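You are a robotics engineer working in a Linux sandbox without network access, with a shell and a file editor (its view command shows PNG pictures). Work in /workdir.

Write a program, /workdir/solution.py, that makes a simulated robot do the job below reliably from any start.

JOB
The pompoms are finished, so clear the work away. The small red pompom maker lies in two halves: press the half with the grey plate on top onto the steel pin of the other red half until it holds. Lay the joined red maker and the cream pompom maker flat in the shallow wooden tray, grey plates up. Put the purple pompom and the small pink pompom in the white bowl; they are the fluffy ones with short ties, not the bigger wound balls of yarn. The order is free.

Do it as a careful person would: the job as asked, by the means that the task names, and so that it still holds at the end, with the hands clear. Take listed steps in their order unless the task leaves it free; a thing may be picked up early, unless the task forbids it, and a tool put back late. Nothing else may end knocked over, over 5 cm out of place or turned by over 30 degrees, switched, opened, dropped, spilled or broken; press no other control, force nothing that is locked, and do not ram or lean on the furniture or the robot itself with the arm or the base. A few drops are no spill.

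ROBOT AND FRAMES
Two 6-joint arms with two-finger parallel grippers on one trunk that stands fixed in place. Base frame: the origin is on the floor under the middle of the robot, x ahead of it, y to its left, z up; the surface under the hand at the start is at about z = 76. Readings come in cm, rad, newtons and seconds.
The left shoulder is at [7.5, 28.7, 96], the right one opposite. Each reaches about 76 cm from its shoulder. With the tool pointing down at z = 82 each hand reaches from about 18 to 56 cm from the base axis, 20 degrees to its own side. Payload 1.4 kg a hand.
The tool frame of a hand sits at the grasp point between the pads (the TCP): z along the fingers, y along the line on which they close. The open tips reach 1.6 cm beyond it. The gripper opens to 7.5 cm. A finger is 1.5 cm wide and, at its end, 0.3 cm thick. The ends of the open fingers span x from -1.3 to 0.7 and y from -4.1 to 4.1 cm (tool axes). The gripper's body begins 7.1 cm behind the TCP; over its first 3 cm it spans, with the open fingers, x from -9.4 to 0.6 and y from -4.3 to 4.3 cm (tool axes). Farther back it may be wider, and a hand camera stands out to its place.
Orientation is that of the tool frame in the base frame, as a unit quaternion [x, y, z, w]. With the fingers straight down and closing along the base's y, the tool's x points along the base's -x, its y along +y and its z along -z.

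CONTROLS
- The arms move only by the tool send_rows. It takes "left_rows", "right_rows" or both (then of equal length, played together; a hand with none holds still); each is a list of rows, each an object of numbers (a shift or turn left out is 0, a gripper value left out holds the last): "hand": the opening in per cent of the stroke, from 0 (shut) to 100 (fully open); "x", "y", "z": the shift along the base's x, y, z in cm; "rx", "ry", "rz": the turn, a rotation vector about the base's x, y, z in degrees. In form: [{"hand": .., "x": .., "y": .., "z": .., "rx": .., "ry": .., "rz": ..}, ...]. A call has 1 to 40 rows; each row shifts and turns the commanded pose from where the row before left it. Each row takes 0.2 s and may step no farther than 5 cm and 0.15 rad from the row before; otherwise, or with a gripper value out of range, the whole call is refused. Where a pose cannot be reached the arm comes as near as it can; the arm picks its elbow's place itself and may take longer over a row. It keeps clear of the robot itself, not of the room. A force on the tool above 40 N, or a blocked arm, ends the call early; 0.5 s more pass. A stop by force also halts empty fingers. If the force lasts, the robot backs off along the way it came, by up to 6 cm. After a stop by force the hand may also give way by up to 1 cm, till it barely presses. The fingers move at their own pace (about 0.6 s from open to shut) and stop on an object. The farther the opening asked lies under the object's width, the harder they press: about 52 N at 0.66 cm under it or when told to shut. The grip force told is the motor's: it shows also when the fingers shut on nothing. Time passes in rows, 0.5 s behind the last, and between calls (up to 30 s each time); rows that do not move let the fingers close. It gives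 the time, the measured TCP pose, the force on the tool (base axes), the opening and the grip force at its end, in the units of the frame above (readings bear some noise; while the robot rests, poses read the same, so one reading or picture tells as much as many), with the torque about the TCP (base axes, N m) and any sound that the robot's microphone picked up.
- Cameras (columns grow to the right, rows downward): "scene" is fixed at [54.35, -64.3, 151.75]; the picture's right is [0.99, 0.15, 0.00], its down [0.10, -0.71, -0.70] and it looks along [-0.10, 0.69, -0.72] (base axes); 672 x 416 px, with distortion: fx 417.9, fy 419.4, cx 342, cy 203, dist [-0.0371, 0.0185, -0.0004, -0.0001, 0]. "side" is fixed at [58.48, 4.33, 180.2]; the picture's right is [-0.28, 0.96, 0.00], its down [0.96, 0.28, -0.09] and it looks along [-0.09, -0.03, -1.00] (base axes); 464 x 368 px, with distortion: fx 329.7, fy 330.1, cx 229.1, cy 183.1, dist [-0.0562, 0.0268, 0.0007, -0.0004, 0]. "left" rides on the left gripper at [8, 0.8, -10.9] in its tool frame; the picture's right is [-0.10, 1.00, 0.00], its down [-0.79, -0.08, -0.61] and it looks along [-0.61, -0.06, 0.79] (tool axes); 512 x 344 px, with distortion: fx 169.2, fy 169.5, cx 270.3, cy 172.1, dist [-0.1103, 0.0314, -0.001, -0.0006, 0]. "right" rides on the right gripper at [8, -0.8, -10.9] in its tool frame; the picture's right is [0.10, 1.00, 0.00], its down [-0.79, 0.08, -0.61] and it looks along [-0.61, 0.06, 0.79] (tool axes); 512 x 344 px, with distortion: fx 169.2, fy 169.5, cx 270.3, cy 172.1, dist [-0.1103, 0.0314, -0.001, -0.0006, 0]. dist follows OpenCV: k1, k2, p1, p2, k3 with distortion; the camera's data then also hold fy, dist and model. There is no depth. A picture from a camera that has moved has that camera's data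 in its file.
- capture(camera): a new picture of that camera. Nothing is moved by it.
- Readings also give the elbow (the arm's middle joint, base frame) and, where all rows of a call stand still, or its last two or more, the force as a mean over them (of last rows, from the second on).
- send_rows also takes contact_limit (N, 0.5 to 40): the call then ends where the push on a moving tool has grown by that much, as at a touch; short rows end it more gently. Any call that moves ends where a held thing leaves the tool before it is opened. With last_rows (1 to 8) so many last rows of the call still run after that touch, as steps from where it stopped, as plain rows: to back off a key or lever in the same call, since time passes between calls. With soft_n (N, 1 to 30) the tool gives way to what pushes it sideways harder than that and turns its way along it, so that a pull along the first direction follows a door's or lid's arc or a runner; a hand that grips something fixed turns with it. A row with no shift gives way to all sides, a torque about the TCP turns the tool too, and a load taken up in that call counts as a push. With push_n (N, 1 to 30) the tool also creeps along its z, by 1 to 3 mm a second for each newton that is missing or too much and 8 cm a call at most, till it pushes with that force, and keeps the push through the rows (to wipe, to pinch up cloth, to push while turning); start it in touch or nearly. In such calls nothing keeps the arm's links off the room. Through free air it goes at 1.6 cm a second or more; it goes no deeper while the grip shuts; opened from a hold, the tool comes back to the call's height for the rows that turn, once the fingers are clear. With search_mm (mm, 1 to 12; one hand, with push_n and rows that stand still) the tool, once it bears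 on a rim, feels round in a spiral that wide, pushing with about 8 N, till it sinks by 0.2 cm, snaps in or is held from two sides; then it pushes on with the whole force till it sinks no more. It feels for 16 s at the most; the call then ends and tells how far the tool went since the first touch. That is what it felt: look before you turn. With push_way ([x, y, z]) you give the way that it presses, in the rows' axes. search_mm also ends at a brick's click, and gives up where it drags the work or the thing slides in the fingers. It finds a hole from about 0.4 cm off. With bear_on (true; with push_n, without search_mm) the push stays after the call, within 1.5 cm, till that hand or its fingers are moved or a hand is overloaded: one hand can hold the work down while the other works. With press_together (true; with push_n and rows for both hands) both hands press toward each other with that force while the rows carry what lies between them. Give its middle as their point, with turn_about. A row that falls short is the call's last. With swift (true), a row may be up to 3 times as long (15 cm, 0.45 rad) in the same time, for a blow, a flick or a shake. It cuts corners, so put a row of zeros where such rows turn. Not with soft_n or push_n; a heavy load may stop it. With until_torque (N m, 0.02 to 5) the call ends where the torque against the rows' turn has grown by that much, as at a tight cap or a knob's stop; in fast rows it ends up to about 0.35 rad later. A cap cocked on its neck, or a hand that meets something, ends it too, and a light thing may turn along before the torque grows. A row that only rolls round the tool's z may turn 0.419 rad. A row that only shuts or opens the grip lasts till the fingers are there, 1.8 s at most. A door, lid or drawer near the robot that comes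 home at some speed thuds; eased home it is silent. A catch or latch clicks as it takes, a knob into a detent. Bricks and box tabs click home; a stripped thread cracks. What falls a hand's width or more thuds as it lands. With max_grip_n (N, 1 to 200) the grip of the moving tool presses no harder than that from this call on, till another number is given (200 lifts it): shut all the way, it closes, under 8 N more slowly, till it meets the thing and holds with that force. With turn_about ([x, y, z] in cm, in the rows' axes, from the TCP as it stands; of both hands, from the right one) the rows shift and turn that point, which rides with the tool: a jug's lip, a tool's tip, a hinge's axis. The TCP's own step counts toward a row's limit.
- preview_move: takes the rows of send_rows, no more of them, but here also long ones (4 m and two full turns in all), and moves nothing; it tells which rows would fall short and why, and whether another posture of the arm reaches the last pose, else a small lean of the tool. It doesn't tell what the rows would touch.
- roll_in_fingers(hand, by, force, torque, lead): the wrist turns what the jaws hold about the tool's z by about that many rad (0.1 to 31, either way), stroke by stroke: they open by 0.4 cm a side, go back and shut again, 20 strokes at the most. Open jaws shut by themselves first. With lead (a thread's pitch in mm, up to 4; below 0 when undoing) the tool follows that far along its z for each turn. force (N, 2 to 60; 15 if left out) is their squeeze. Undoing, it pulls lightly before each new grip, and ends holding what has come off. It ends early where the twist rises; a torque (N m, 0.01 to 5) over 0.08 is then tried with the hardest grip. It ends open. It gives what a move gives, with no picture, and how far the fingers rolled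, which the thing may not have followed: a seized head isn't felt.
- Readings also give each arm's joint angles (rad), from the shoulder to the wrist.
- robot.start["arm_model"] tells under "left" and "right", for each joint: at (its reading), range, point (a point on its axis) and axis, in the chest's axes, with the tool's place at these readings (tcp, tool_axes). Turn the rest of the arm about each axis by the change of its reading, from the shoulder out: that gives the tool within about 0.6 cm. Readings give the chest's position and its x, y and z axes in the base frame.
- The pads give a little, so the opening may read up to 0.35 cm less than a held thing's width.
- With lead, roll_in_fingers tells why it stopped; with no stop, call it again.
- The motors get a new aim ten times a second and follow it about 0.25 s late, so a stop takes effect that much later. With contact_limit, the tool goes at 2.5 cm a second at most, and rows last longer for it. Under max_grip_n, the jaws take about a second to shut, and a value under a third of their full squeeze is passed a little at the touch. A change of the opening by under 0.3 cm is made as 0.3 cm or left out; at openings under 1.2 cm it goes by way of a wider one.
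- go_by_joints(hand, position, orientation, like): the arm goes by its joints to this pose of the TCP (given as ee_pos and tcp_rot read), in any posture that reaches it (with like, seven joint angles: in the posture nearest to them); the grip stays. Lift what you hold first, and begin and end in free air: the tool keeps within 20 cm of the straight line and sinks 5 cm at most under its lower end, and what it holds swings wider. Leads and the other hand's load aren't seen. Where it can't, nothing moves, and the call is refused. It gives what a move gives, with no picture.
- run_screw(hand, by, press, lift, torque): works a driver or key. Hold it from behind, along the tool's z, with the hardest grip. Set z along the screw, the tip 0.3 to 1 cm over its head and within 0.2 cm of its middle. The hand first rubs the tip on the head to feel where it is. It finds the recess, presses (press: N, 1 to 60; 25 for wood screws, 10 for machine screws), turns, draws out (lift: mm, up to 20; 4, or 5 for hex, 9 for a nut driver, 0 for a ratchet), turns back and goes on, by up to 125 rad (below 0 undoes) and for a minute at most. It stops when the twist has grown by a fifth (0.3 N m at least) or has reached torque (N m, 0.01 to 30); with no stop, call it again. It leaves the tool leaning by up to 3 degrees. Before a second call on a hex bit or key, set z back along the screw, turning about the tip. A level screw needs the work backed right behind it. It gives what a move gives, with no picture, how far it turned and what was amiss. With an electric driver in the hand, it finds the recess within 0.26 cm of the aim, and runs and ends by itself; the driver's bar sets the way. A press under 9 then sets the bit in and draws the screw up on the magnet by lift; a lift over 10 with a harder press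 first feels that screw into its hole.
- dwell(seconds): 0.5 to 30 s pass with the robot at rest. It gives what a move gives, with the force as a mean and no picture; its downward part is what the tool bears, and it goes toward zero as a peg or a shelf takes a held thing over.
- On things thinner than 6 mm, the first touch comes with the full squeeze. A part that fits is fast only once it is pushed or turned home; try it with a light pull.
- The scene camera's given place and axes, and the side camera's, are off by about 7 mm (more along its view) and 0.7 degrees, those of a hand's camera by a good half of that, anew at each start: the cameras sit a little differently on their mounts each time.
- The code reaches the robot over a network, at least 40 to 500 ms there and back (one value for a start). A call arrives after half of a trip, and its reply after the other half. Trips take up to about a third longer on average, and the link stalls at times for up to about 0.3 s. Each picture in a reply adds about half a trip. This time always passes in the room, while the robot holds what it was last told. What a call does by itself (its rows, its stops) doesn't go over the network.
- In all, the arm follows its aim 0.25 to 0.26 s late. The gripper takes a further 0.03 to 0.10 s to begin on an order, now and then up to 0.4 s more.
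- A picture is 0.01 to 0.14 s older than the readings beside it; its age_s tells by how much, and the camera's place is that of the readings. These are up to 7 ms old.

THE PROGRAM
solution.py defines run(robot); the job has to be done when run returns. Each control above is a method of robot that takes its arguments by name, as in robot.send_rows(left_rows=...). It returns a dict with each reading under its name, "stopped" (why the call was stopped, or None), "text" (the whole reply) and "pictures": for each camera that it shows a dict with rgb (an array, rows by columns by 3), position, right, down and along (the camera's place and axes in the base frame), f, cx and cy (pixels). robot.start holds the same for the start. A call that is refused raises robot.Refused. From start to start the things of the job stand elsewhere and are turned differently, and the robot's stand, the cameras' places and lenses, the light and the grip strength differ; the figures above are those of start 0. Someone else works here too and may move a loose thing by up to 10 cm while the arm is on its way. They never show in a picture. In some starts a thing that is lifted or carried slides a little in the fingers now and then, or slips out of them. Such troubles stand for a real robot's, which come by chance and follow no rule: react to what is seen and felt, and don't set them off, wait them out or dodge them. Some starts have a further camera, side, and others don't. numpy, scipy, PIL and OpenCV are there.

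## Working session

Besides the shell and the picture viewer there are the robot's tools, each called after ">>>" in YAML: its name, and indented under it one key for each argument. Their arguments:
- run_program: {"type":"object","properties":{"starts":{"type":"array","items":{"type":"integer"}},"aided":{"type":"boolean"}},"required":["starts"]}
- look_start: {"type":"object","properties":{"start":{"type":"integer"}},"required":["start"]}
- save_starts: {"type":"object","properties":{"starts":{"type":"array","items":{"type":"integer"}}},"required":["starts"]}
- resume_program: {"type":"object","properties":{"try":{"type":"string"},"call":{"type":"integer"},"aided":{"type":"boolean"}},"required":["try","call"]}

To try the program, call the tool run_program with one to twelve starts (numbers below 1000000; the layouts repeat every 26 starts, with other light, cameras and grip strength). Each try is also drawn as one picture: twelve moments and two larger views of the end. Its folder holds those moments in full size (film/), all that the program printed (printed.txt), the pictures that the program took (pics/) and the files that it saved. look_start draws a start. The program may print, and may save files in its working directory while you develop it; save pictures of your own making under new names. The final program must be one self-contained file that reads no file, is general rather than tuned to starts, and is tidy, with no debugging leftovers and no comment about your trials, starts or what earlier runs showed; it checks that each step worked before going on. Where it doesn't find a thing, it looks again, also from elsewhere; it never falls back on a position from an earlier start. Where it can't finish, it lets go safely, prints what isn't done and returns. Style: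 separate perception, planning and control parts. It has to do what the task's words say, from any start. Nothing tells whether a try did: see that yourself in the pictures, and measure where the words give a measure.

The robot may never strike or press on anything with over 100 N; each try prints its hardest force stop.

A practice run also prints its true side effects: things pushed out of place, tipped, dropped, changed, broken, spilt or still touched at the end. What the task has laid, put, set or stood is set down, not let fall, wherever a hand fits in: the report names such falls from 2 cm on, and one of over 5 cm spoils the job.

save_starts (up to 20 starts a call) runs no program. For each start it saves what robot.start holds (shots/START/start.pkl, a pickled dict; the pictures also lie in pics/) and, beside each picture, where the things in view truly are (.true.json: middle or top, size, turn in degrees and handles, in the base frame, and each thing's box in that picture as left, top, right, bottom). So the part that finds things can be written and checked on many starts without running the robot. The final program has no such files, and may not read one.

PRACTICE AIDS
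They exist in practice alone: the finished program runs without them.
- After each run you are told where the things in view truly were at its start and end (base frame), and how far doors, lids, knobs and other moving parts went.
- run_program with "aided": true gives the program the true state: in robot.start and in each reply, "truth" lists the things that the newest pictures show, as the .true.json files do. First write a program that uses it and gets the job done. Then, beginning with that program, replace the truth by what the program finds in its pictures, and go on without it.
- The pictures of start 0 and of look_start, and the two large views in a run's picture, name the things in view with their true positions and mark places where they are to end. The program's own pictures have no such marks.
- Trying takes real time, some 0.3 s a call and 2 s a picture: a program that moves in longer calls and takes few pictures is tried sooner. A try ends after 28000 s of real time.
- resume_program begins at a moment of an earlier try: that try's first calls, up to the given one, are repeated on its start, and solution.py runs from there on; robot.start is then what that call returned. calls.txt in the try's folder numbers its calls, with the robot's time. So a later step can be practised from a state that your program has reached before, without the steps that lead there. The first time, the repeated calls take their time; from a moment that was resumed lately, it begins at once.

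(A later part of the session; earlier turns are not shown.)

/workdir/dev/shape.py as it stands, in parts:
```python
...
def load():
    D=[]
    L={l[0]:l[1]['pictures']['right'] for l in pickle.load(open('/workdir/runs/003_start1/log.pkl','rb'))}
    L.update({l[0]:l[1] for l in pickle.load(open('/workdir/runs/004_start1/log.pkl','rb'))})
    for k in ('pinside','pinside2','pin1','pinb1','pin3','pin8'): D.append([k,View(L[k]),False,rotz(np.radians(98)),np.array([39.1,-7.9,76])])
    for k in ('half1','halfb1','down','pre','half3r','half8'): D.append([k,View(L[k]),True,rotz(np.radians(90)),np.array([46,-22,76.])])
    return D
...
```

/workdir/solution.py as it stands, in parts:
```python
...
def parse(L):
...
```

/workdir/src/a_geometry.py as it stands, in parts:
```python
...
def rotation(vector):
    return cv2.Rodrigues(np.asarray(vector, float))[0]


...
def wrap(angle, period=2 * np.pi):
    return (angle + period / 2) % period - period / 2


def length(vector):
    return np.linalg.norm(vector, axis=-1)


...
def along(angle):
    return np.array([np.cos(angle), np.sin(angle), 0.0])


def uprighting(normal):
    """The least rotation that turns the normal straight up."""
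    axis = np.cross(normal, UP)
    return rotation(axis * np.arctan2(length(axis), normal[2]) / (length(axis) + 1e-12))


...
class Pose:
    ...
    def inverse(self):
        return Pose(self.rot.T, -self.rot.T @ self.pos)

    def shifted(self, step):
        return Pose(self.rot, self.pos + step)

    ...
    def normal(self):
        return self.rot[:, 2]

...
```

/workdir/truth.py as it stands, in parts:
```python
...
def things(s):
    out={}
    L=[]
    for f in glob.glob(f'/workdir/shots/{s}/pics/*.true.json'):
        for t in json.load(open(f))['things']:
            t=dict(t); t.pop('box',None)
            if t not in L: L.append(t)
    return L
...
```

View /workdir/v/a.png

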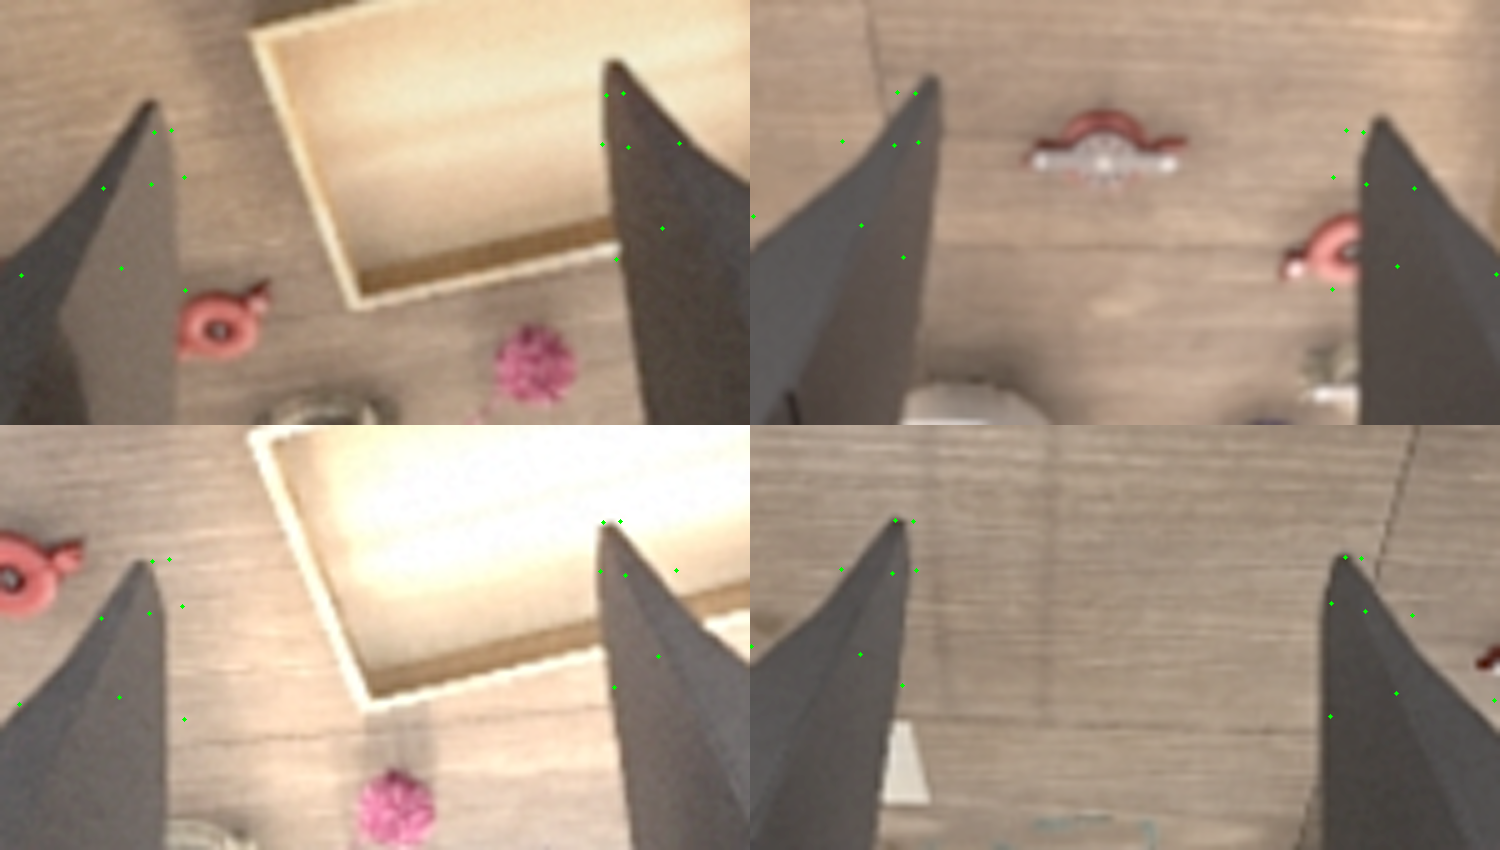

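```bash
cd /workdir; cat > src/b_shapes.py <<'E'
# ========================================================================================================== shapes
# A thing's outline is that of a few convex pieces. Its frame stands on the table under its middle, x along its length.

MARK = -1

# How the picture's channels (brightness, red minus green, blue minus green) drop across an edge, from inside out.
RED_EDGE = (0, 7, 0)
GREY_EDGE = (0, -6, 6)
GREY_ON_RED = (0, -8, 4)
CREAM_EDGE = (0, -20, 3)
GREY_ON_CREAM = (0, 0, 14)
DARK_EDGE = (-7, 0, 0)
BRIGHT_EDGE = (7, 0, 0)
NOT_RED_EDGE = (0, -7, 0)


@dataclass(frozen=True)
class Piece:
    """Pieces of one layer merge and hide those of lower layers; a mark hides nothing and is hidden by nothing."""
    points: np.ndarray
    layer: int
    edge: tuple
    edge_on_lower: tuple = None

    def moved(self, pose):
        return Piece(pose(self.points), self.layer, self.edge, self.edge_on_lower)


def circle(radius, z, x=0.0, y=0.0, count=24):
    angles = np.arange(count) * 2 * np.pi / count
    return np.c_[x + radius * np.cos(angles), y + radius * np.sin(angles), np.full(count, z)]


def lathe(profile, x=0.0, count=24):
    return np.vstack([circle(radius, z, x, 0.0, count) for radius, z in profile])


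def prism(corners, *heights):
    return np.array([[x, y, z] for x, y in corners for z in heights], float)


def rectangle(half_x, half_y):
    return [(half_x, half_y), (-half_x, half_y), (-half_x, -half_y), (half_x, -half_y)]


def both_ends(points):
    return [points, points * [-1, -1, 1]]


def ball(radius, centre_z):
    rings = [(radius * np.cos(a), centre_z + radius * np.sin(a)) for a in np.linspace(-1.5, 1.5, 15)]
    return lathe(rings, count=32)


@dataclass(frozen=True)
class MakerSize:
    ring: float
    hinge: float
    disc: float
    bar: float
    hole: float
    hole_at: float


RED_SIZE = MakerSize(ring=2.28, hinge=3.25, disc=1.68, bar=0.54, hole=0.24, hole_at=1.19)
CREAM_SIZE = MakerSize(ring=3.0, hinge=4.25, disc=2.42, bar=0.56, hole=0.36, hole_at=1.72)
HALF_HEIGHT = 1.6
JOINED_LIFT = 1.7
PIN_TOP = 2.6


def arch_solids(size):
    """The coloured parts of a half that lies on its plate."""
    ring, hinge = size.ring, size.hinge
    solids = [lathe([(ring, 0.79), (ring, 1.3), (ring - 0.1, 1.44), (ring - 0.35, 1.55), (ring - 0.7, 1.6)], count=64)]
    solids += both_ends(prism([(ring - 0.3, -0.3), (ring - 0.3, 0.3), (hinge, -0.3), (hinge, 0.3)], 0.24, 1.46))
    solids += both_ends(lathe([(0.49, 0.22), (0.49, 1.5)], hinge))
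    tab = [(hinge + 0.35, 0.35), (hinge + 0.35, 0.5), (hinge + 1.03, 0.65), (hinge + 1.03, 0.79)]
    return solids + both_ends(prism(tab, 0.32, 1.46))


def lower_half(size, edge):
    return [Piece(solid, 0, edge) for solid in arch_solids(size)]


def upper_half(size, edge, plate_on_arch, lift=0.0):
    bar = [(size.bar, 0.0), (size.bar, 0.29)]
    plate = [lathe([(size.disc, 0.04), (size.disc, 0.08)], count=48),
             np.vstack([lathe(bar, size.hinge), lathe(bar, -size.hinge)])]
    hole_angles = [side * np.pi / 2 + step * 0.694 for side in (1, -1) for step in (-1, 0, 1)]
    pieces = lower_half(size, edge) + [Piece(solid, 1, GREY_EDGE, plate_on_arch) for solid in plate]
    pieces += [Piece(circle(size.hole, 0.04, *size.hole_at * along(a)[:2]), MARK, DARK_EDGE) for a in hole_angles]
    pieces += [Piece(rivet, MARK, BRIGHT_EDGE) for rivet in both_ends(circle(0.19, -0.03, size.hinge))]
    mirror = Pose(np.diag([1.0, 1.0, -1.0]), (HALF_HEIGHT + lift) * UP)
    return [piece.moved(mirror) for piece in pieces]


def pin_half():
    marks = [circle(0.87, 1.39, count=32)] + both_ends(circle(0.19, 1.48, RED_SIZE.hinge))
    return lower_half(RED_SIZE, RED_EDGE) + [Piece(mark, MARK, NOT_RED_EDGE) for mark in marks]


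def whole_maker(size, edge, plate_on_arch):
    return lower_half(size, edge) + upper_half(size, edge, plate_on_arch, JOINED_LIFT)


@dataclass(frozen=True, eq=False)
class Kind:
    """A sort of thing: how it looks, where its colour shows, and how big it is."""
    name: str
    form: str
    pieces: list
    colour: str
    swatch: np.ndarray
    radius: float
    height: float
    half_length: float = 0.0
    grip_height: float = 0.0


TRAY_OUTER, TRAY_INNER, TRAY_FLOOR = np.array([13.0, 8.5]), np.array([12.2, 7.7]), 0.3
BOWL_OUTSIDE = [(3.0, 0.0), (4.6, 1.0), (6.1, 2.7), (7.1, 4.8), (7.5, 6.8)]
BOWL_INSIDE = [(0.0, 0.8), (2.7, 0.8), (4.4, 1.5), (5.7, 2.9), (6.7, 4.9), (7.1, 6.8)]

PIN_HALF = Kind("red half with the pin", "maker", pin_half(), "red", circle(1.55, 1.5),
                radius=2.28, height=PIN_TOP, half_length=4.4, grip_height=1.0)
PLATE_HALF = Kind("red half with the grey plate", "maker", upper_half(RED_SIZE, RED_EDGE, GREY_ON_RED), "grey",
                  circle(0.6, 1.6), radius=2.28, height=1.6, half_length=4.4, grip_height=0.6)
RED_MAKER = Kind("red maker", "maker", whole_maker(RED_SIZE, RED_EDGE, GREY_ON_RED), "grey", circle(0.6, 3.3),
                 radius=2.28, height=3.3, half_length=4.4, grip_height=1.0)
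CREAM_MAKER = Kind("cream maker", "maker", whole_maker(CREAM_SIZE, CREAM_EDGE, GREY_ON_CREAM), "grey", circle(1.0, 3.3),
                   radius=3.0, height=3.3, half_length=5.4, grip_height=1.0)
PURPLE_POMPOM = Kind("purple pompom", "pompom", [Piece(ball(3.15, 2.6), 0, (0, 0, 7))], "purple", circle(1.5, 2.6),
                     radius=3.15, height=5.7, grip_height=2.6)
PINK_POMPOM = Kind("pink pompom", "pompom", [Piece(ball(2.25, 2.0), 0, (0, 4, 4))], "pink", circle(1.0, 2.0),
                   radius=2.25, height=4.2, grip_height=2.0)
BOWL = Kind("white bowl", "bowl", [Piece(lathe(BOWL_OUTSIDE, count=48), 0, (1, -5, 5)),
                                   Piece(circle(7.5, 6.8, count=48), MARK, (4, -3, 3))],
            "grey", circle(4.0, 6.8), radius=7.5, height=6.8)
TRAY = Kind("wooden tray", "tray", [Piece(prism(rectangle(*TRAY_OUTER), 3.0), MARK, (6, 0, 0)),
                                    Piece(prism(rectangle(*TRAY_INNER), 3.0), MARK, (-6, 0, 0))],
            "pale", circle(5.0, 1.5), radius=8.5, height=3.0, half_length=13.0)

# The hand, in its tool frame. A finger's sections are (z, least x, thickness); its straight edge lies at FINGER_EDGE.
FULL_OPENING = 7.5
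FINGER_EDGE = 0.6
FINGER_SECTIONS = [(1.6, -0.4, 0.3), (0.0, -1.7, 0.8), (-2.0, -4.0, 1.5), (-4.0, -7.0, 2.3), (-5.5, -9.4, 2.6)]
CAMERA_BOX = np.array([8.7, 0.0, -12.0])


def finger_solids(opening, sections=FINGER_SECTIONS):
    solids = []
    for side, pair in itertools.product((1, -1), zip(sections, sections[1:])):
        solids.append(np.array([[x, side * (opening / 2 + y), z] for z, least, thickness in pair
                                for x in (least, FINGER_EDGE) for y in (0.0, thickness)]))
    return solids


def hand_solids(opening):
    return finger_solids(opening) + [prism([(-9.4, -5.0), (-9.4, 5.0), (0.8, -5.0), (0.8, 5.0)], -5.2, -10.0)]


E
cat > src/c_perception.py <<'E'
# ====================================================================================================== perception

class View:
    """A picture with its camera. Colours are taken relative to the table's wood, which removes any colour cast."""

    def __init__(self, picture, tool=None, opening=FULL_OPENING, mount_error=(0.0, 0.0, 0.0)):
        left, _, right = np.linalg.svd(np.array([picture[axis] for axis in ("right", "down", "along")], float).T)
        self.camera = Pose(left @ right, np.array(picture["position"], float))
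        self.lens = np.array([[picture["f"], 0, picture["cx"]], [0, picture.get("fy", picture["f"]), picture["cy"]],
                              [0, 0, 1.0]])
        self.distortion = np.array(picture.get("dist", np.zeros(5)), float)
        self.rgb = picture["rgb"]
        self.size = np.array(self.rgb.shape[1::-1])
        self.tool = tool
        self.free = np.ones(self.rgb.shape[:2], np.uint8)
        if tool is not None:
            self.camera = self.camera.shifted(tool.rot @ mount_error)
            for solid in hand_solids(opening):
                cv2.fillConvexPoly(self.free, cv2.convexHull(self.project(tool(solid)).round().astype(np.int32)), 0)
            self.free = cv2.erode(self.free, np.ones((3, 3), np.uint8))
        relative = (self.rgb / self._wood_colour()).astype(np.float32)
        red, green, blue = cv2.split(relative)
        self.channels = np.dstack([relative.mean(axis=2), red - green, blue - green])

    def _wood_colour(self):
        pixels = np.mgrid[2:self.size[0]:5, 2:self.size[1]:5].reshape(2, -1).T
        colours = self.rgb[pixels[:, 1], pixels[:, 0]] + 1.0
        places = self.on_plane(pixels, TABLE_Z)
        wood = ((self.rays(pixels)[:, 2] < 0) & (np.abs(places[:, :2] - [55, 0]) < [30, 50]).all(axis=1)
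                & (self.free[pixels[:, 1], pixels[:, 0]] > 0) & (colours[:, 0] > 1.1 * colours[:, 2])
                & (colours.max(axis=1) < 245))
        colours = colours[wood] if wood.sum() > 50 else colours
        brightness = colours.mean(axis=1, keepdims=True)
        return np.median(colours / brightness, axis=0) * np.median(brightness)

    def project(self, points):
        local = (np.asarray(points, float) - self.camera.pos) @ self.camera.rot
        x, y = np.moveaxis(local[..., :2] / np.maximum(local[..., 2:], 1e-3), -1, 0).clip(-4, 4)
        k1, k2, p1, p2, k3 = self.distortion
        r2 = x * x + y * y
        gain = 1 + r2 * (k1 + r2 * (k2 + r2 * k3))
        bent = np.stack([x * gain + 2 * p1 * x * y + p2 * (r2 + 2 * x * x),
                         y * gain + 2 * p2 * x * y + p1 * (r2 + 2 * y * y)], axis=-1)
        return bent * np.diag(self.lens)[:2] + self.lens[:2, 2]

    def rays(self, pixels):
        pixels = np.asarray(pixels, float)
        flat = cv2.undistortPointsIter(pixels.reshape(-1, 1, 2), self.lens, self.distortion, None, None, (3, 30, 1e-9))
        return (np.c_[flat[:, 0], np.ones(len(flat))] @ self.camera.rot.T).reshape(pixels.shape[:-1] + (3,))

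    def on_plane(self, pixels, z):
        rays = self.rays(pixels)
        return self.camera.pos + rays * ((z - self.camera.pos[2]) / (rays[..., 2:] - 1e-9))

    def scale(self, point):
        """Pixels to the centimetre at this point."""
        return self.lens[0, 0] / max((point - self.camera.pos) @ self.camera.normal, 1.0)

    def shows(self, pixels):
        inside = ((pixels > 2) & (pixels < self.size - 3)).all(axis=-1)
        index = np.where(inside[..., None], pixels, 0).round().astype(int)
        return inside & (self.free[index[..., 1], index[..., 0]] > 0)

    def sample(self, pixels):
        grid = np.atleast_3d(pixels if pixels.ndim == 3 else pixels[None]).astype(np.float32)
        values = cv2.remap(self.channels, grid, None, cv2.INTER_CUBIC, borderMode=cv2.BORDER_REPLICATE)
        return values.reshape(pixels.shape[:-1] + (3,))


def ramp(value, zero, one):
    return np.clip((value - zero) / (one - zero), 0, 1)


def colour_share(channels, colour):
    """How clearly these channel values have the colour, from 0 to 1."""
    brightness = channels[..., 0]
    red, blue = np.moveaxis(channels[..., 1:] / (np.abs(brightness[..., None]) + 0.15), -1, 0)
    if colour == "red":
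        return ramp(red, 0.1, 0.3) * ramp(blue, -0.14, -0.06) * ramp(blue - 0.3 * red, 0.12, 0.04)
    if colour == "pink":
        return ramp(red, 0.15, 0.3) * ramp(blue - 0.3 * red, 0.06, 0.16) * ramp(blue, 0.9, 0.7)
    if colour == "purple":
        return ramp(blue - red, 0.4, 0.7) * ramp(red, -0.12, -0.02)
    if colour == "grey":
        return ramp(blue - red, 0.05, 0.17) * ramp(red, 0.02, -0.04) * ramp(blue, 0.5, 0.35)
    if colour == "pale":
        return ramp(brightness, 0.6, 0.9) * ramp(np.abs(red), 0.3, 0.2)
    return ramp(np.hypot(red, blue), 0.12, 0.07)


class Hull:
    """The outline of one convex piece in a picture."""

    def __init__(self, view, points):
        pixels = view.project(points)
        corners = cv2.convexHull(pixels.astype(np.float32), returnPoints=False).ravel()
        steps = np.roll(pixels[corners], -1, axis=0) - pixels[corners]
        self.corners = points[corners]
        self.lengths = length(steps) + 1e-9
        self.normals = steps[:, ::-1] * [1, -1] / self.lengths[:, None]
        self.offsets = (self.normals * pixels[corners]).sum(axis=1)

    def distance(self, pixels):
        return (pixels @ self.normals.T - self.offsets).max(axis=1)

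    def samples(self, spacing):
        ends = np.r_[0, np.cumsum(self.lengths)]
        count = int(np.clip(ends[-1] / spacing, 4, 300))
        places = (np.arange(count) + 0.5) * ends[-1] / count
        side = np.searchsorted(ends, places) - 1
        share = ((places - ends[side]) / self.lengths[side])[:, None]
        return self.corners[side] * (1 - share) + np.roll(self.corners, -1, axis=0)[side] * share, self.normals[side]


@dataclass
class Outline:
    """Points on the visible edges of a thing, with their outward normals in the picture and their kind of edge."""
    points: np.ndarray
    pixels: np.ndarray
    normals: np.ndarray
    edges: np.ndarray
    seen_share: float


def trace(view, pieces, pose, hidden_by=(), spacing=1.5):
    hulls = [Hull(view, pose(piece.points)) for piece in pieces]
    gap = min(1.5, 0.15 * view.scale(pose.pos))
    parts = []
    for piece, hull in zip(pieces, hulls):
        points, normals = hull.samples(spacing)
        pixels = view.project(points)
        edges = np.tile(np.array(piece.edge, float), (len(points), 1))
        keep, lower = np.ones(len(points), bool), np.full(len(points), np.inf)
        for other, other_hull in zip(pieces, hulls):
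            if other is piece or MARK in (piece.layer, other.layer):
                continue
            if other.layer >= piece.layer:
                keep &= other_hull.distance(pixels) > (gap / 2 if other.layer == piece.layer else 1.3 * gap)
            else:
                lower = np.minimum(lower, other_hull.distance(pixels))
        if piece.edge_on_lower:
            edges[lower < 0] = piece.edge_on_lower
        keep &= np.abs(lower) > gap
        parts.append((points[keep], pixels[keep], normals[keep], edges[keep]))
    points, pixels, normals, edges = (np.vstack(column) for column in zip(*parts))
    seen = view.shows(pixels)
    for hull in hidden_by:
        seen &= hull.distance(pixels) > 2.5
    return Outline(points[seen], pixels[seen], normals[seen], edges[seen], seen.mean() if len(seen) else 0.0)


def find_edges(view, outline, reach):
    """For each outline point, how far along its normal the best edge lies (pixels) and how clear it is (0 to 1)."""
    steps = np.arange(-reach - 1.5, reach + 1.51, 0.5)
    values = view.sample(outline.pixels[:, None] + steps[:, None] * outline.normals[:, None])
    profile = np.einsum("nsc,nc->ns", values, outline.edges)
    drop, steps = profile[:, :-2] - profile[:, 2:], steps[1:-1]
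    best = 2 + np.argmax((drop * np.exp(-0.5 * (steps / reach) ** 2))[:, 2:-2], axis=1)
    around = np.take_along_axis(drop, best[:, None] + np.arange(-2, 3), axis=1)
    weights = np.maximum(around - 0.35 * around[:, 2:3], 0) + 1e-9
    return steps[best] + weights @ np.linspace(-1, 1, 5) / weights.sum(axis=1), around[:, 2].clip(0, 1)


@dataclass
class Match:
    pose: Pose
    score: float
    seen_share: float


def fit_outline(view, pieces, pose, prior, reaches, hidden_by=()):
    """Move the pose till the outline lies on the picture's edges. prior(pose) gives further errors, in deviations."""
    for reach in reaches:
        outline = trace(view, pieces, pose, hidden_by)
        if len(outline.points) < 12:
            return Match(pose, 0.0, 0.0)
        offsets, clarity = find_edges(view, outline, reach)
        targets = outline.pixels + offsets[:, None] * outline.normals
        local = pose.inverse()(outline.points)
        deviation = max(0.3, reach / 4)

        def errors(step, base):
            moved = base.turned(rotation(step[:3])).shifted(step[3:])
            return np.r_[((view.project(moved(local)) - targets) * outline.normals).sum(axis=1), prior(moved)]

        for _ in range(3):
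            now = errors(np.zeros(6), pose)
            slopes = np.array([(errors(1e-4 * axis, pose) - now) / 1e-4 for axis in np.eye(6)]).T
            weights = np.ones(len(now))
            weights[:len(local)] = clarity / (1 + (now[:len(local)] / (1.5 * deviation)) ** 2) / (4 * deviation ** 2)
            step = -np.linalg.solve(slopes.T @ (weights[:, None] * slopes) + 1e-3 * np.eye(6), slopes.T @ (weights * now))
            pose = pose.turned(rotation(step[:3])).shifted(step[3:])
    outline = trace(view, pieces, pose, hidden_by)
    if len(outline.points) < 12:
        return Match(pose, 0.0, 0.0)
    offsets, clarity = find_edges(view, outline, 2.0)
    slack = max(0.8, 0.12 * view.scale(pose.pos))
    return Match(pose, float(np.mean(clarity * np.exp(-0.5 * (offsets / slack) ** 2))), outline.seen_share)


def align_roughly(view, kind, pose, span, yaws, hidden_by=()):
    """Try shifts of up to span (cm) at each yaw, and give the pose whose outline has the most contrast."""
    middle = pose.pos + kind.height / 2 * UP
    scale = view.scale(middle)
    step = max(1.0, 0.17 * scale)
    count = int(min(span * scale / step, 9)) + 1
    shifts = step * np.mgrid[-count:count + 1, -count:count + 1].reshape(2, -1).T
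    best_contrast, best = -np.inf, pose
    for yaw in yaws:
        turned = Pose.flat(*pose.pos, yaw)
        outline = trace(view, kind.pieces, turned, hidden_by, spacing=2 * step)
        if len(outline.points) < 8:
            continue
        pixels = outline.pixels + shifts[:, None]
        across = view.sample(pixels - step * outline.normals) - view.sample(pixels + step * outline.normals)
        contrast = np.einsum("snc,nc->sn", across, outline.edges).clip(-0.5, 2.0).mean(axis=1)
        if contrast.max() > best_contrast:
            place = view.on_plane(view.project(middle) + shifts[contrast.argmax()], middle[2])
            best_contrast, best = contrast.max(), turned.shifted(place - middle)
    return best


def resting_prior(view, start):
    """A thing rests on the table, as far as the camera's place is known. A hand's camera errs about the fingertips."""
    if view.tool is None:
        return lambda pose: np.r_[pose.normal[:2] / 0.005, (pose.pos[2] - start.pos[2]) / 0.2,
                                  wrap(pose.yaw - start.yaw) / 0.5]
    foot = np.r_[view.tool.pos[:2], start.pos[2]]
    return lambda pose: np.r_[pose.normal[:2] / 0.05, pose.normal @ (pose.pos - foot) / 0.5,
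                              wrap(pose.yaw - start.yaw) / 0.5]


@dataclass
class Sighting:
    """A thing found in a picture: pose is upright on the table, raw is as the camera's given place has it."""
    kind: Kind
    pose: Pose
    raw: Pose
    score: float


def match_resting(view, kind, guess, span, yaws, hidden_by=()):
    start = align_roughly(view, kind, guess, span, yaws, hidden_by)
    wide = np.clip(0.55 * view.scale(start.pos), 2.5, 8.0)
    reaches = (wide, 0.75 * wide + 0.5, 0.4 * wide + 1.2, 2.0, 2.0)
    match = fit_outline(view, kind.pieces, start, resting_prior(view, start), reaches, hidden_by)
    raw = match.pose
    swatch = view.project(raw(kind.swatch))
    swatch = swatch[view.shows(swatch)]
    colour = colour_share(view.sample(swatch), kind.colour).mean() if len(swatch) else 0.5
    level = raw if view.tool is None else raw.turned(uprighting(raw.normal), view.tool.pos)
    plausible = ramp(raw.tilt, 0.3, 0.18) * ramp(abs(level.pos[2] - guess.pos[2]), 2.5, 1.5)
    score = match.score * ramp(colour, 0.15, 0.55) * ramp(match.seen_share, 0.15, 0.4) * plausible
    return Sighting(kind, Pose.flat(*level.pos, level.yaw), raw, float(score))


class TopView:
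    """A picture laid out flat, at some height over the part of the table that the arms can reach."""
    STEP = 0.3
    GRID = np.moveaxis(np.mgrid[12:84:STEP, -62:62:STEP], 0, -1)

    def __init__(self, view, height):
        self.points = np.dstack([self.GRID, np.full(self.GRID.shape[:2], TABLE_Z + height)])
        pixels = view.project(self.points)
        sight = self.points - view.camera.pos
        fine_enough = length(sight) < view.lens[0, 0] / 2.2
        self.seen = (view.shows(pixels) & (sight @ view.camera.normal > 1) & fine_enough).astype(np.float32)
        self.channels = view.sample(pixels)

    def mean_in_ring(self, values, inner, outer):
        half = int(outer / self.STEP) + 1
        distance = self.STEP * length(np.moveaxis(np.mgrid[-half:half + 1, -half:half + 1], 0, -1))
        kernel = ((distance >= inner) & (distance <= outer)).astype(np.float32)
        total = cv2.filter2D((values * self.seen).astype(np.float32), -1, kernel, borderType=cv2.BORDER_CONSTANT)
        seen = cv2.filter2D(self.seen, -1, kernel, borderType=cv2.BORDER_CONSTANT)
        return total / np.maximum(seen, 0.6 * kernel.sum())

    def peaks(self, response, least, apart, count):
        response, found = response.copy(), []
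        while len(found) < count and response.max() > least:
            found.append(np.unravel_index(response.argmax(), response.shape))
            response[length(self.GRID - self.GRID[found[-1]]) < apart] = 0
        return found


def blob_guesses(view, kind):
    """Places where a patch of the thing's colour and about its size stands out."""
    colour = "red" if kind in (PLATE_HALF, RED_MAKER) else kind.colour
    top = TopView(view, kind.height / 3 if colour == "red" else kind.swatch[0, 2])
    share = colour_share(top.channels, colour)
    response = top.mean_in_ring(share, 0, kind.radius) - top.mean_in_ring(share, kind.radius + 1.0, kind.radius + 2.5)
    return [Pose.flat(*top.GRID[peak], TABLE_Z) for peak in top.peaks(response, 0.12, kind.radius + 2.0, 5)]


def tray_guesses(view):
    """Poses at which the brightness drops outward along all four sides of the tray's rim."""
    top = TopView(view, TRAY.height)
    brightness = cv2.GaussianBlur(np.log(np.abs(top.channels[..., 0]) + 0.15), (0, 0), 1.2)
    slope = np.dstack(np.gradient(brightness)) * cv2.erode(top.seen, np.ones((5, 5)))[..., None]
    yaws, responses = np.arange(0, np.pi, np.radians(3)), []
    half = int(length(TRAY_OUTER) / top.STEP) + 2
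    for yaw in yaws:
        corners = Pose.flat(0, 0, 0, yaw)(prism(rectangle(*TRAY_OUTER), 0.0))[:, :2]
        sides = []
        for a, b in zip(corners, np.roll(corners, -1, axis=0)):
            kernel = np.zeros((2 * half + 1, 2 * half + 1), np.float32)
            cv2.line(kernel, *(tuple(int(v) for v in (half + end[::-1] / top.STEP).round()) for end in (a, b)), 1.0)
            inward = -(a + b) / length(a + b)
            rise = (slope @ inward / 0.04).clip(0, 1).astype(np.float32)
            sides.append(cv2.filter2D(rise, -1, kernel / kernel.sum(), borderType=cv2.BORDER_CONSTANT))
        responses.append(np.mean(sides, axis=0) - 0.25 * np.std(sides, axis=0))
    best = np.argmax(responses, axis=0)
    return [Pose.flat(*top.GRID[peak], TABLE_Z, yaws[best[peak]])
            for peak in top.peaks(np.max(responses, axis=0), 0.35, 4.0, 3)]


def search(view, kind, hidden_by=()):
    """All that may be this kind of thing in the picture, the best first."""
    if kind is TRAY:
        found = [match_resting(view, kind, guess, 1.0, [guess.yaw], hidden_by) for guess in tray_guesses(view)]
    else:
        yaws = np.arange(0, np.pi, np.pi / 15) if kind.form == "maker" else [0.0]
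        found = [match_resting(view, kind, guess, 1.5, yaws, hidden_by) for guess in blob_guesses(view, kind)]
    return sorted(found, key=lambda sighting: -sighting.score)


E
cat > dev/build.sh <<'E'
#!/bin/bash
# build.sh [experiment files]
cd /workdir
cat src/[a-e]_*.py > dev/lib.py
if [ $# -gt 0 ]; then cat dev/lib.py "$@" > solution.py; else cat src/[a-z]_*.py > solution.py; fi
E
chmod +x dev/build.sh; dev/build.sh /dev/null
cat > dev/t3.py <<'E'
import sys,pickle,time,collections; sys.path.insert(0,'/workdir/dev'); sys.path.insert(0,'/workdir')
from lib import *; import truth; from base import parse
cv2.setNumThreads(1)
K=dict(pin=PIN_HALF,half=PLATE_HALF,cream=CREAM_MAKER,purple=PURPLE_POMPOM,pink=PINK_POMPOM,bowl=BOWL,tray=TRAY)
def one(s):
    st=pickle.load(open(f'/workdir/shots/{s}/start.pkl','rb')); o=parse(truth.things(s)); out=[]
    if 'cream' not in o: o['cream']=dict(centre=list(np.array(o['half']['centre'])+[16,18,0]),yaw=90)
    for cam in ('scene','side'):
        if cam not in st['pictures']: continue
        v=View(st['pictures'][cam])
        for k in keys:
            t0=time.time(); F=search(v,K[k]); c=np.array(o[k].get('centre',o[k].get('top')))[:2]
            good=[f for f in F if length(f.pose.pos[:2]-c)<5]; bad=[f for f in F if length(f.pose.pos[:2]-c)>=5]
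            g=good[0] if good else None
            out.append((s,cam,k,g.score if g else 0,length(g.pose.pos[:2]-c) if g else np.nan,np.degrees(wrap(g.pose.yaw-np.radians(o[k]['yaw']),np.pi)) if g and K[k].form in('maker','tray') else 0,bad[0].score if bad else 0,bad[0].pose.pos[:2].round() if bad else None,time.time()-t0))
    return out
keys=sys.argv[2].split(',') if len(sys.argv)>2 else list(K)
if __name__=='__main__':
    from multiprocessing import Pool
    R=sum(Pool(2).map(one,eval(sys.argv[1])),[])
    for k in keys:
        r=[x for x in R if x[2]==k]; P=lambda i:np.nanpercentile(np.abs([x[i] for x in r]),[0,10,50,90,100]).round(2)
        print(k,'score',P(3),'err',P(4),'yaw',P(5),'false',P(6),'t',P(8)[2])
        for x in r:
            if x[3]<x[6]+0.12 or x[3]<0.3 or abs(x[5])>15: print('    ',x[0],x[1],round(x[3],2),round(x[4],1),round(x[5]),round(x[6],2),x[7])
E
time python3 dev/t3.py "range(40)"
```

```text
pin score [0.6  0.64 0.72 0.78 0.84] err [0.02 0.31 0.89 1.93 4.56] yaw [0.16 0.38 1.47 2.95 5.06] false [0.   0.   0.06 0.26 0.36] t 0.23
half score [0.   0.51 0.74 0.8  0.86] err [0.06 0.38 0.88 1.94 4.47] yaw [0.   0.01 0.38 1.07 1.78] false [0.   0.   0.   0.25 0.56] t 0.37
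     2 scene 0 nan 0 0.0 [ 31. -11.]
     5 side 0 nan 0 0.3 [55. 45.]
     14 scene 0 nan 0 0.56 [ 45. -13.]
     22 side 0 nan 0 0.0 [ 45. -14.]
     24 side 0 nan 0 0.26 [54. 47.]
     28 side 0 nan 0 0.0 [ 32. -13.]
cream score [0.38 0.49 0.59 0.66 0.76] err [0.01 0.37 0.81 1.82 4.2 ] yaw [0.01 0.1  0.57 2.52 7.59] false [0.28 0.35 0.45 0.5  0.54] t 0.86
     1 side 0.45 0.6 1 0.51 [63. 42.]
     4 side 0.5 0.8 -1 0.45 [57. 52.]
     6 side 0.45 0.5 8 0.43 [62. 45.]
     7 side 0.57 0.2 0 0.49 [57. 41.]
     8 side 0.58 0.5 7 0.49 [61. 41.]
     9 scene 0.57 2.0 1 0.47 [62. 45.]
     9 side 0.6 0.9 -2 0.49 [62. 40.]
     10 side 0.58 1.6 0 0.52 [55. 46.]
     11 side 0.59 0.5 3 0.54 [62. 45.]
     12 side 0.53 1.6 1 0.48 [61. 40.]
     14 side 0.53 0.5 0 0.5 [57. 47.]
     15 scene 0.6 1.6 1 0.5 [83. 37.]
     15 side 0.57 0.8 3 0.51 [82. 31.]
     16 side 0.54 0.7 0 0.48 [57. 46.]
     17 scene 0.52 2.0 4 0.48 [52. 51.]
     18 side 0.6 0.2 0 0.49 [62. 46.]
     19 scene 0.6 1.2 0 0.48 [82. 35.]
     19 side 0.48 0.0 1 0.39 [82. 30.]
     20 side 0.49 1.8 0 0.46 [55. 40.]
     23 side 0.56 1.2 0 0.53 [55. 42.]
     24 side 0.48 0.5 6 0.43 [55. 45.]
     25 side 0.49 0.5 1 0.5 [57. 51.]
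     27 side 0.53 0.8 0 0.46 [62. 41.]
     28 side 0.54 0.9 0 0.45 [51. 40.]
     30 side 0.46 1.0 0 0.47 [56. 50.]
     31 side 0.58 0.7 0 0.52 [56. 46.]
     34 scene 0.54 1.2 0 0.43 [60. 43.]
     34 side 0.57 0.9 0 0.5 [62. 42.]
     35 side 0.38 0.3 2 0.48 [61. 42.]
     36 side 0.5 0.6 3 0.48 [56. 47.]
     37 side 0.44 0.9 0 0.47 [62. 46.]
     38 side 0.54 0.8 4 0.49 [61. 40.]
     39 side 0.5 0.5 0 0.41 [62. 46.]
purple score [0.42 0.57 0.69 0.85 0.88] err [0.07 0.23 0.83 1.93 4.57] yaw [0. 0. 0. 0. 0.] false [0.   0.   0.22 0.55 0.63] t 0.06
     0 scene 0.69 0.8 0 0.59 [79. 63.]
     5 scene 0.42 1.0 0 0.45 [75. 67.]
     8 scene 0.74 0.5 0 0.62 [80. 60.]
     9 scene 0.64 2.0 0 0.59 [80. 64.]
     19 scene 0.56 1.0 0 0.47 [75. 66.]
     22 scene 0.55 1.8 0 0.47 [67. 62.]
     27 scene 0.55 0.7 0 0.63 [80. 62.]
     28 scene 0.63 0.9 0 0.6 [70. 63.]
     29 scene 0.66 1.3 0 0.55 [73. 59.]
     34 scene 0.54 1.3 0 0.55 [78. 62.]
pink score [0.64 0.73 0.83 0.9  0.97] err [0.12 0.32 0.83 1.95 3.91] yaw [0. 0. 0. 0. 0.] false [0. 0. 0. 0. 0.] t 0.04
bowl score [0.   0.89 0.94 0.98 0.99] err [0.1  0.3  0.86 1.89 4.62] yaw [0. 0. 0. 0. 0.] false [0.12 0.18 0.24 0.28 0.5 ] t 0.13
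     14 scene 0 nan 0 0.5 [ 62. -19.]
tray score [0.   0.64 0.81 0.89 0.92] err [0.25 0.38 0.95 2.13 3.93] yaw [0.   0.04 0.3  0.65 0.98] false [0.   0.22 0.35 0.47 0.57] t 1.29
     1 scene 0.48 1.3 0 0.4 [ 40. -25.]
     1 side 0 nan 0 0.28 [62. -7.]
     17 side 0.54 2.0 0 0.45 [30. 36.]
real	2m9.935s
user	3m48.528s
sys	0m3.038s
```

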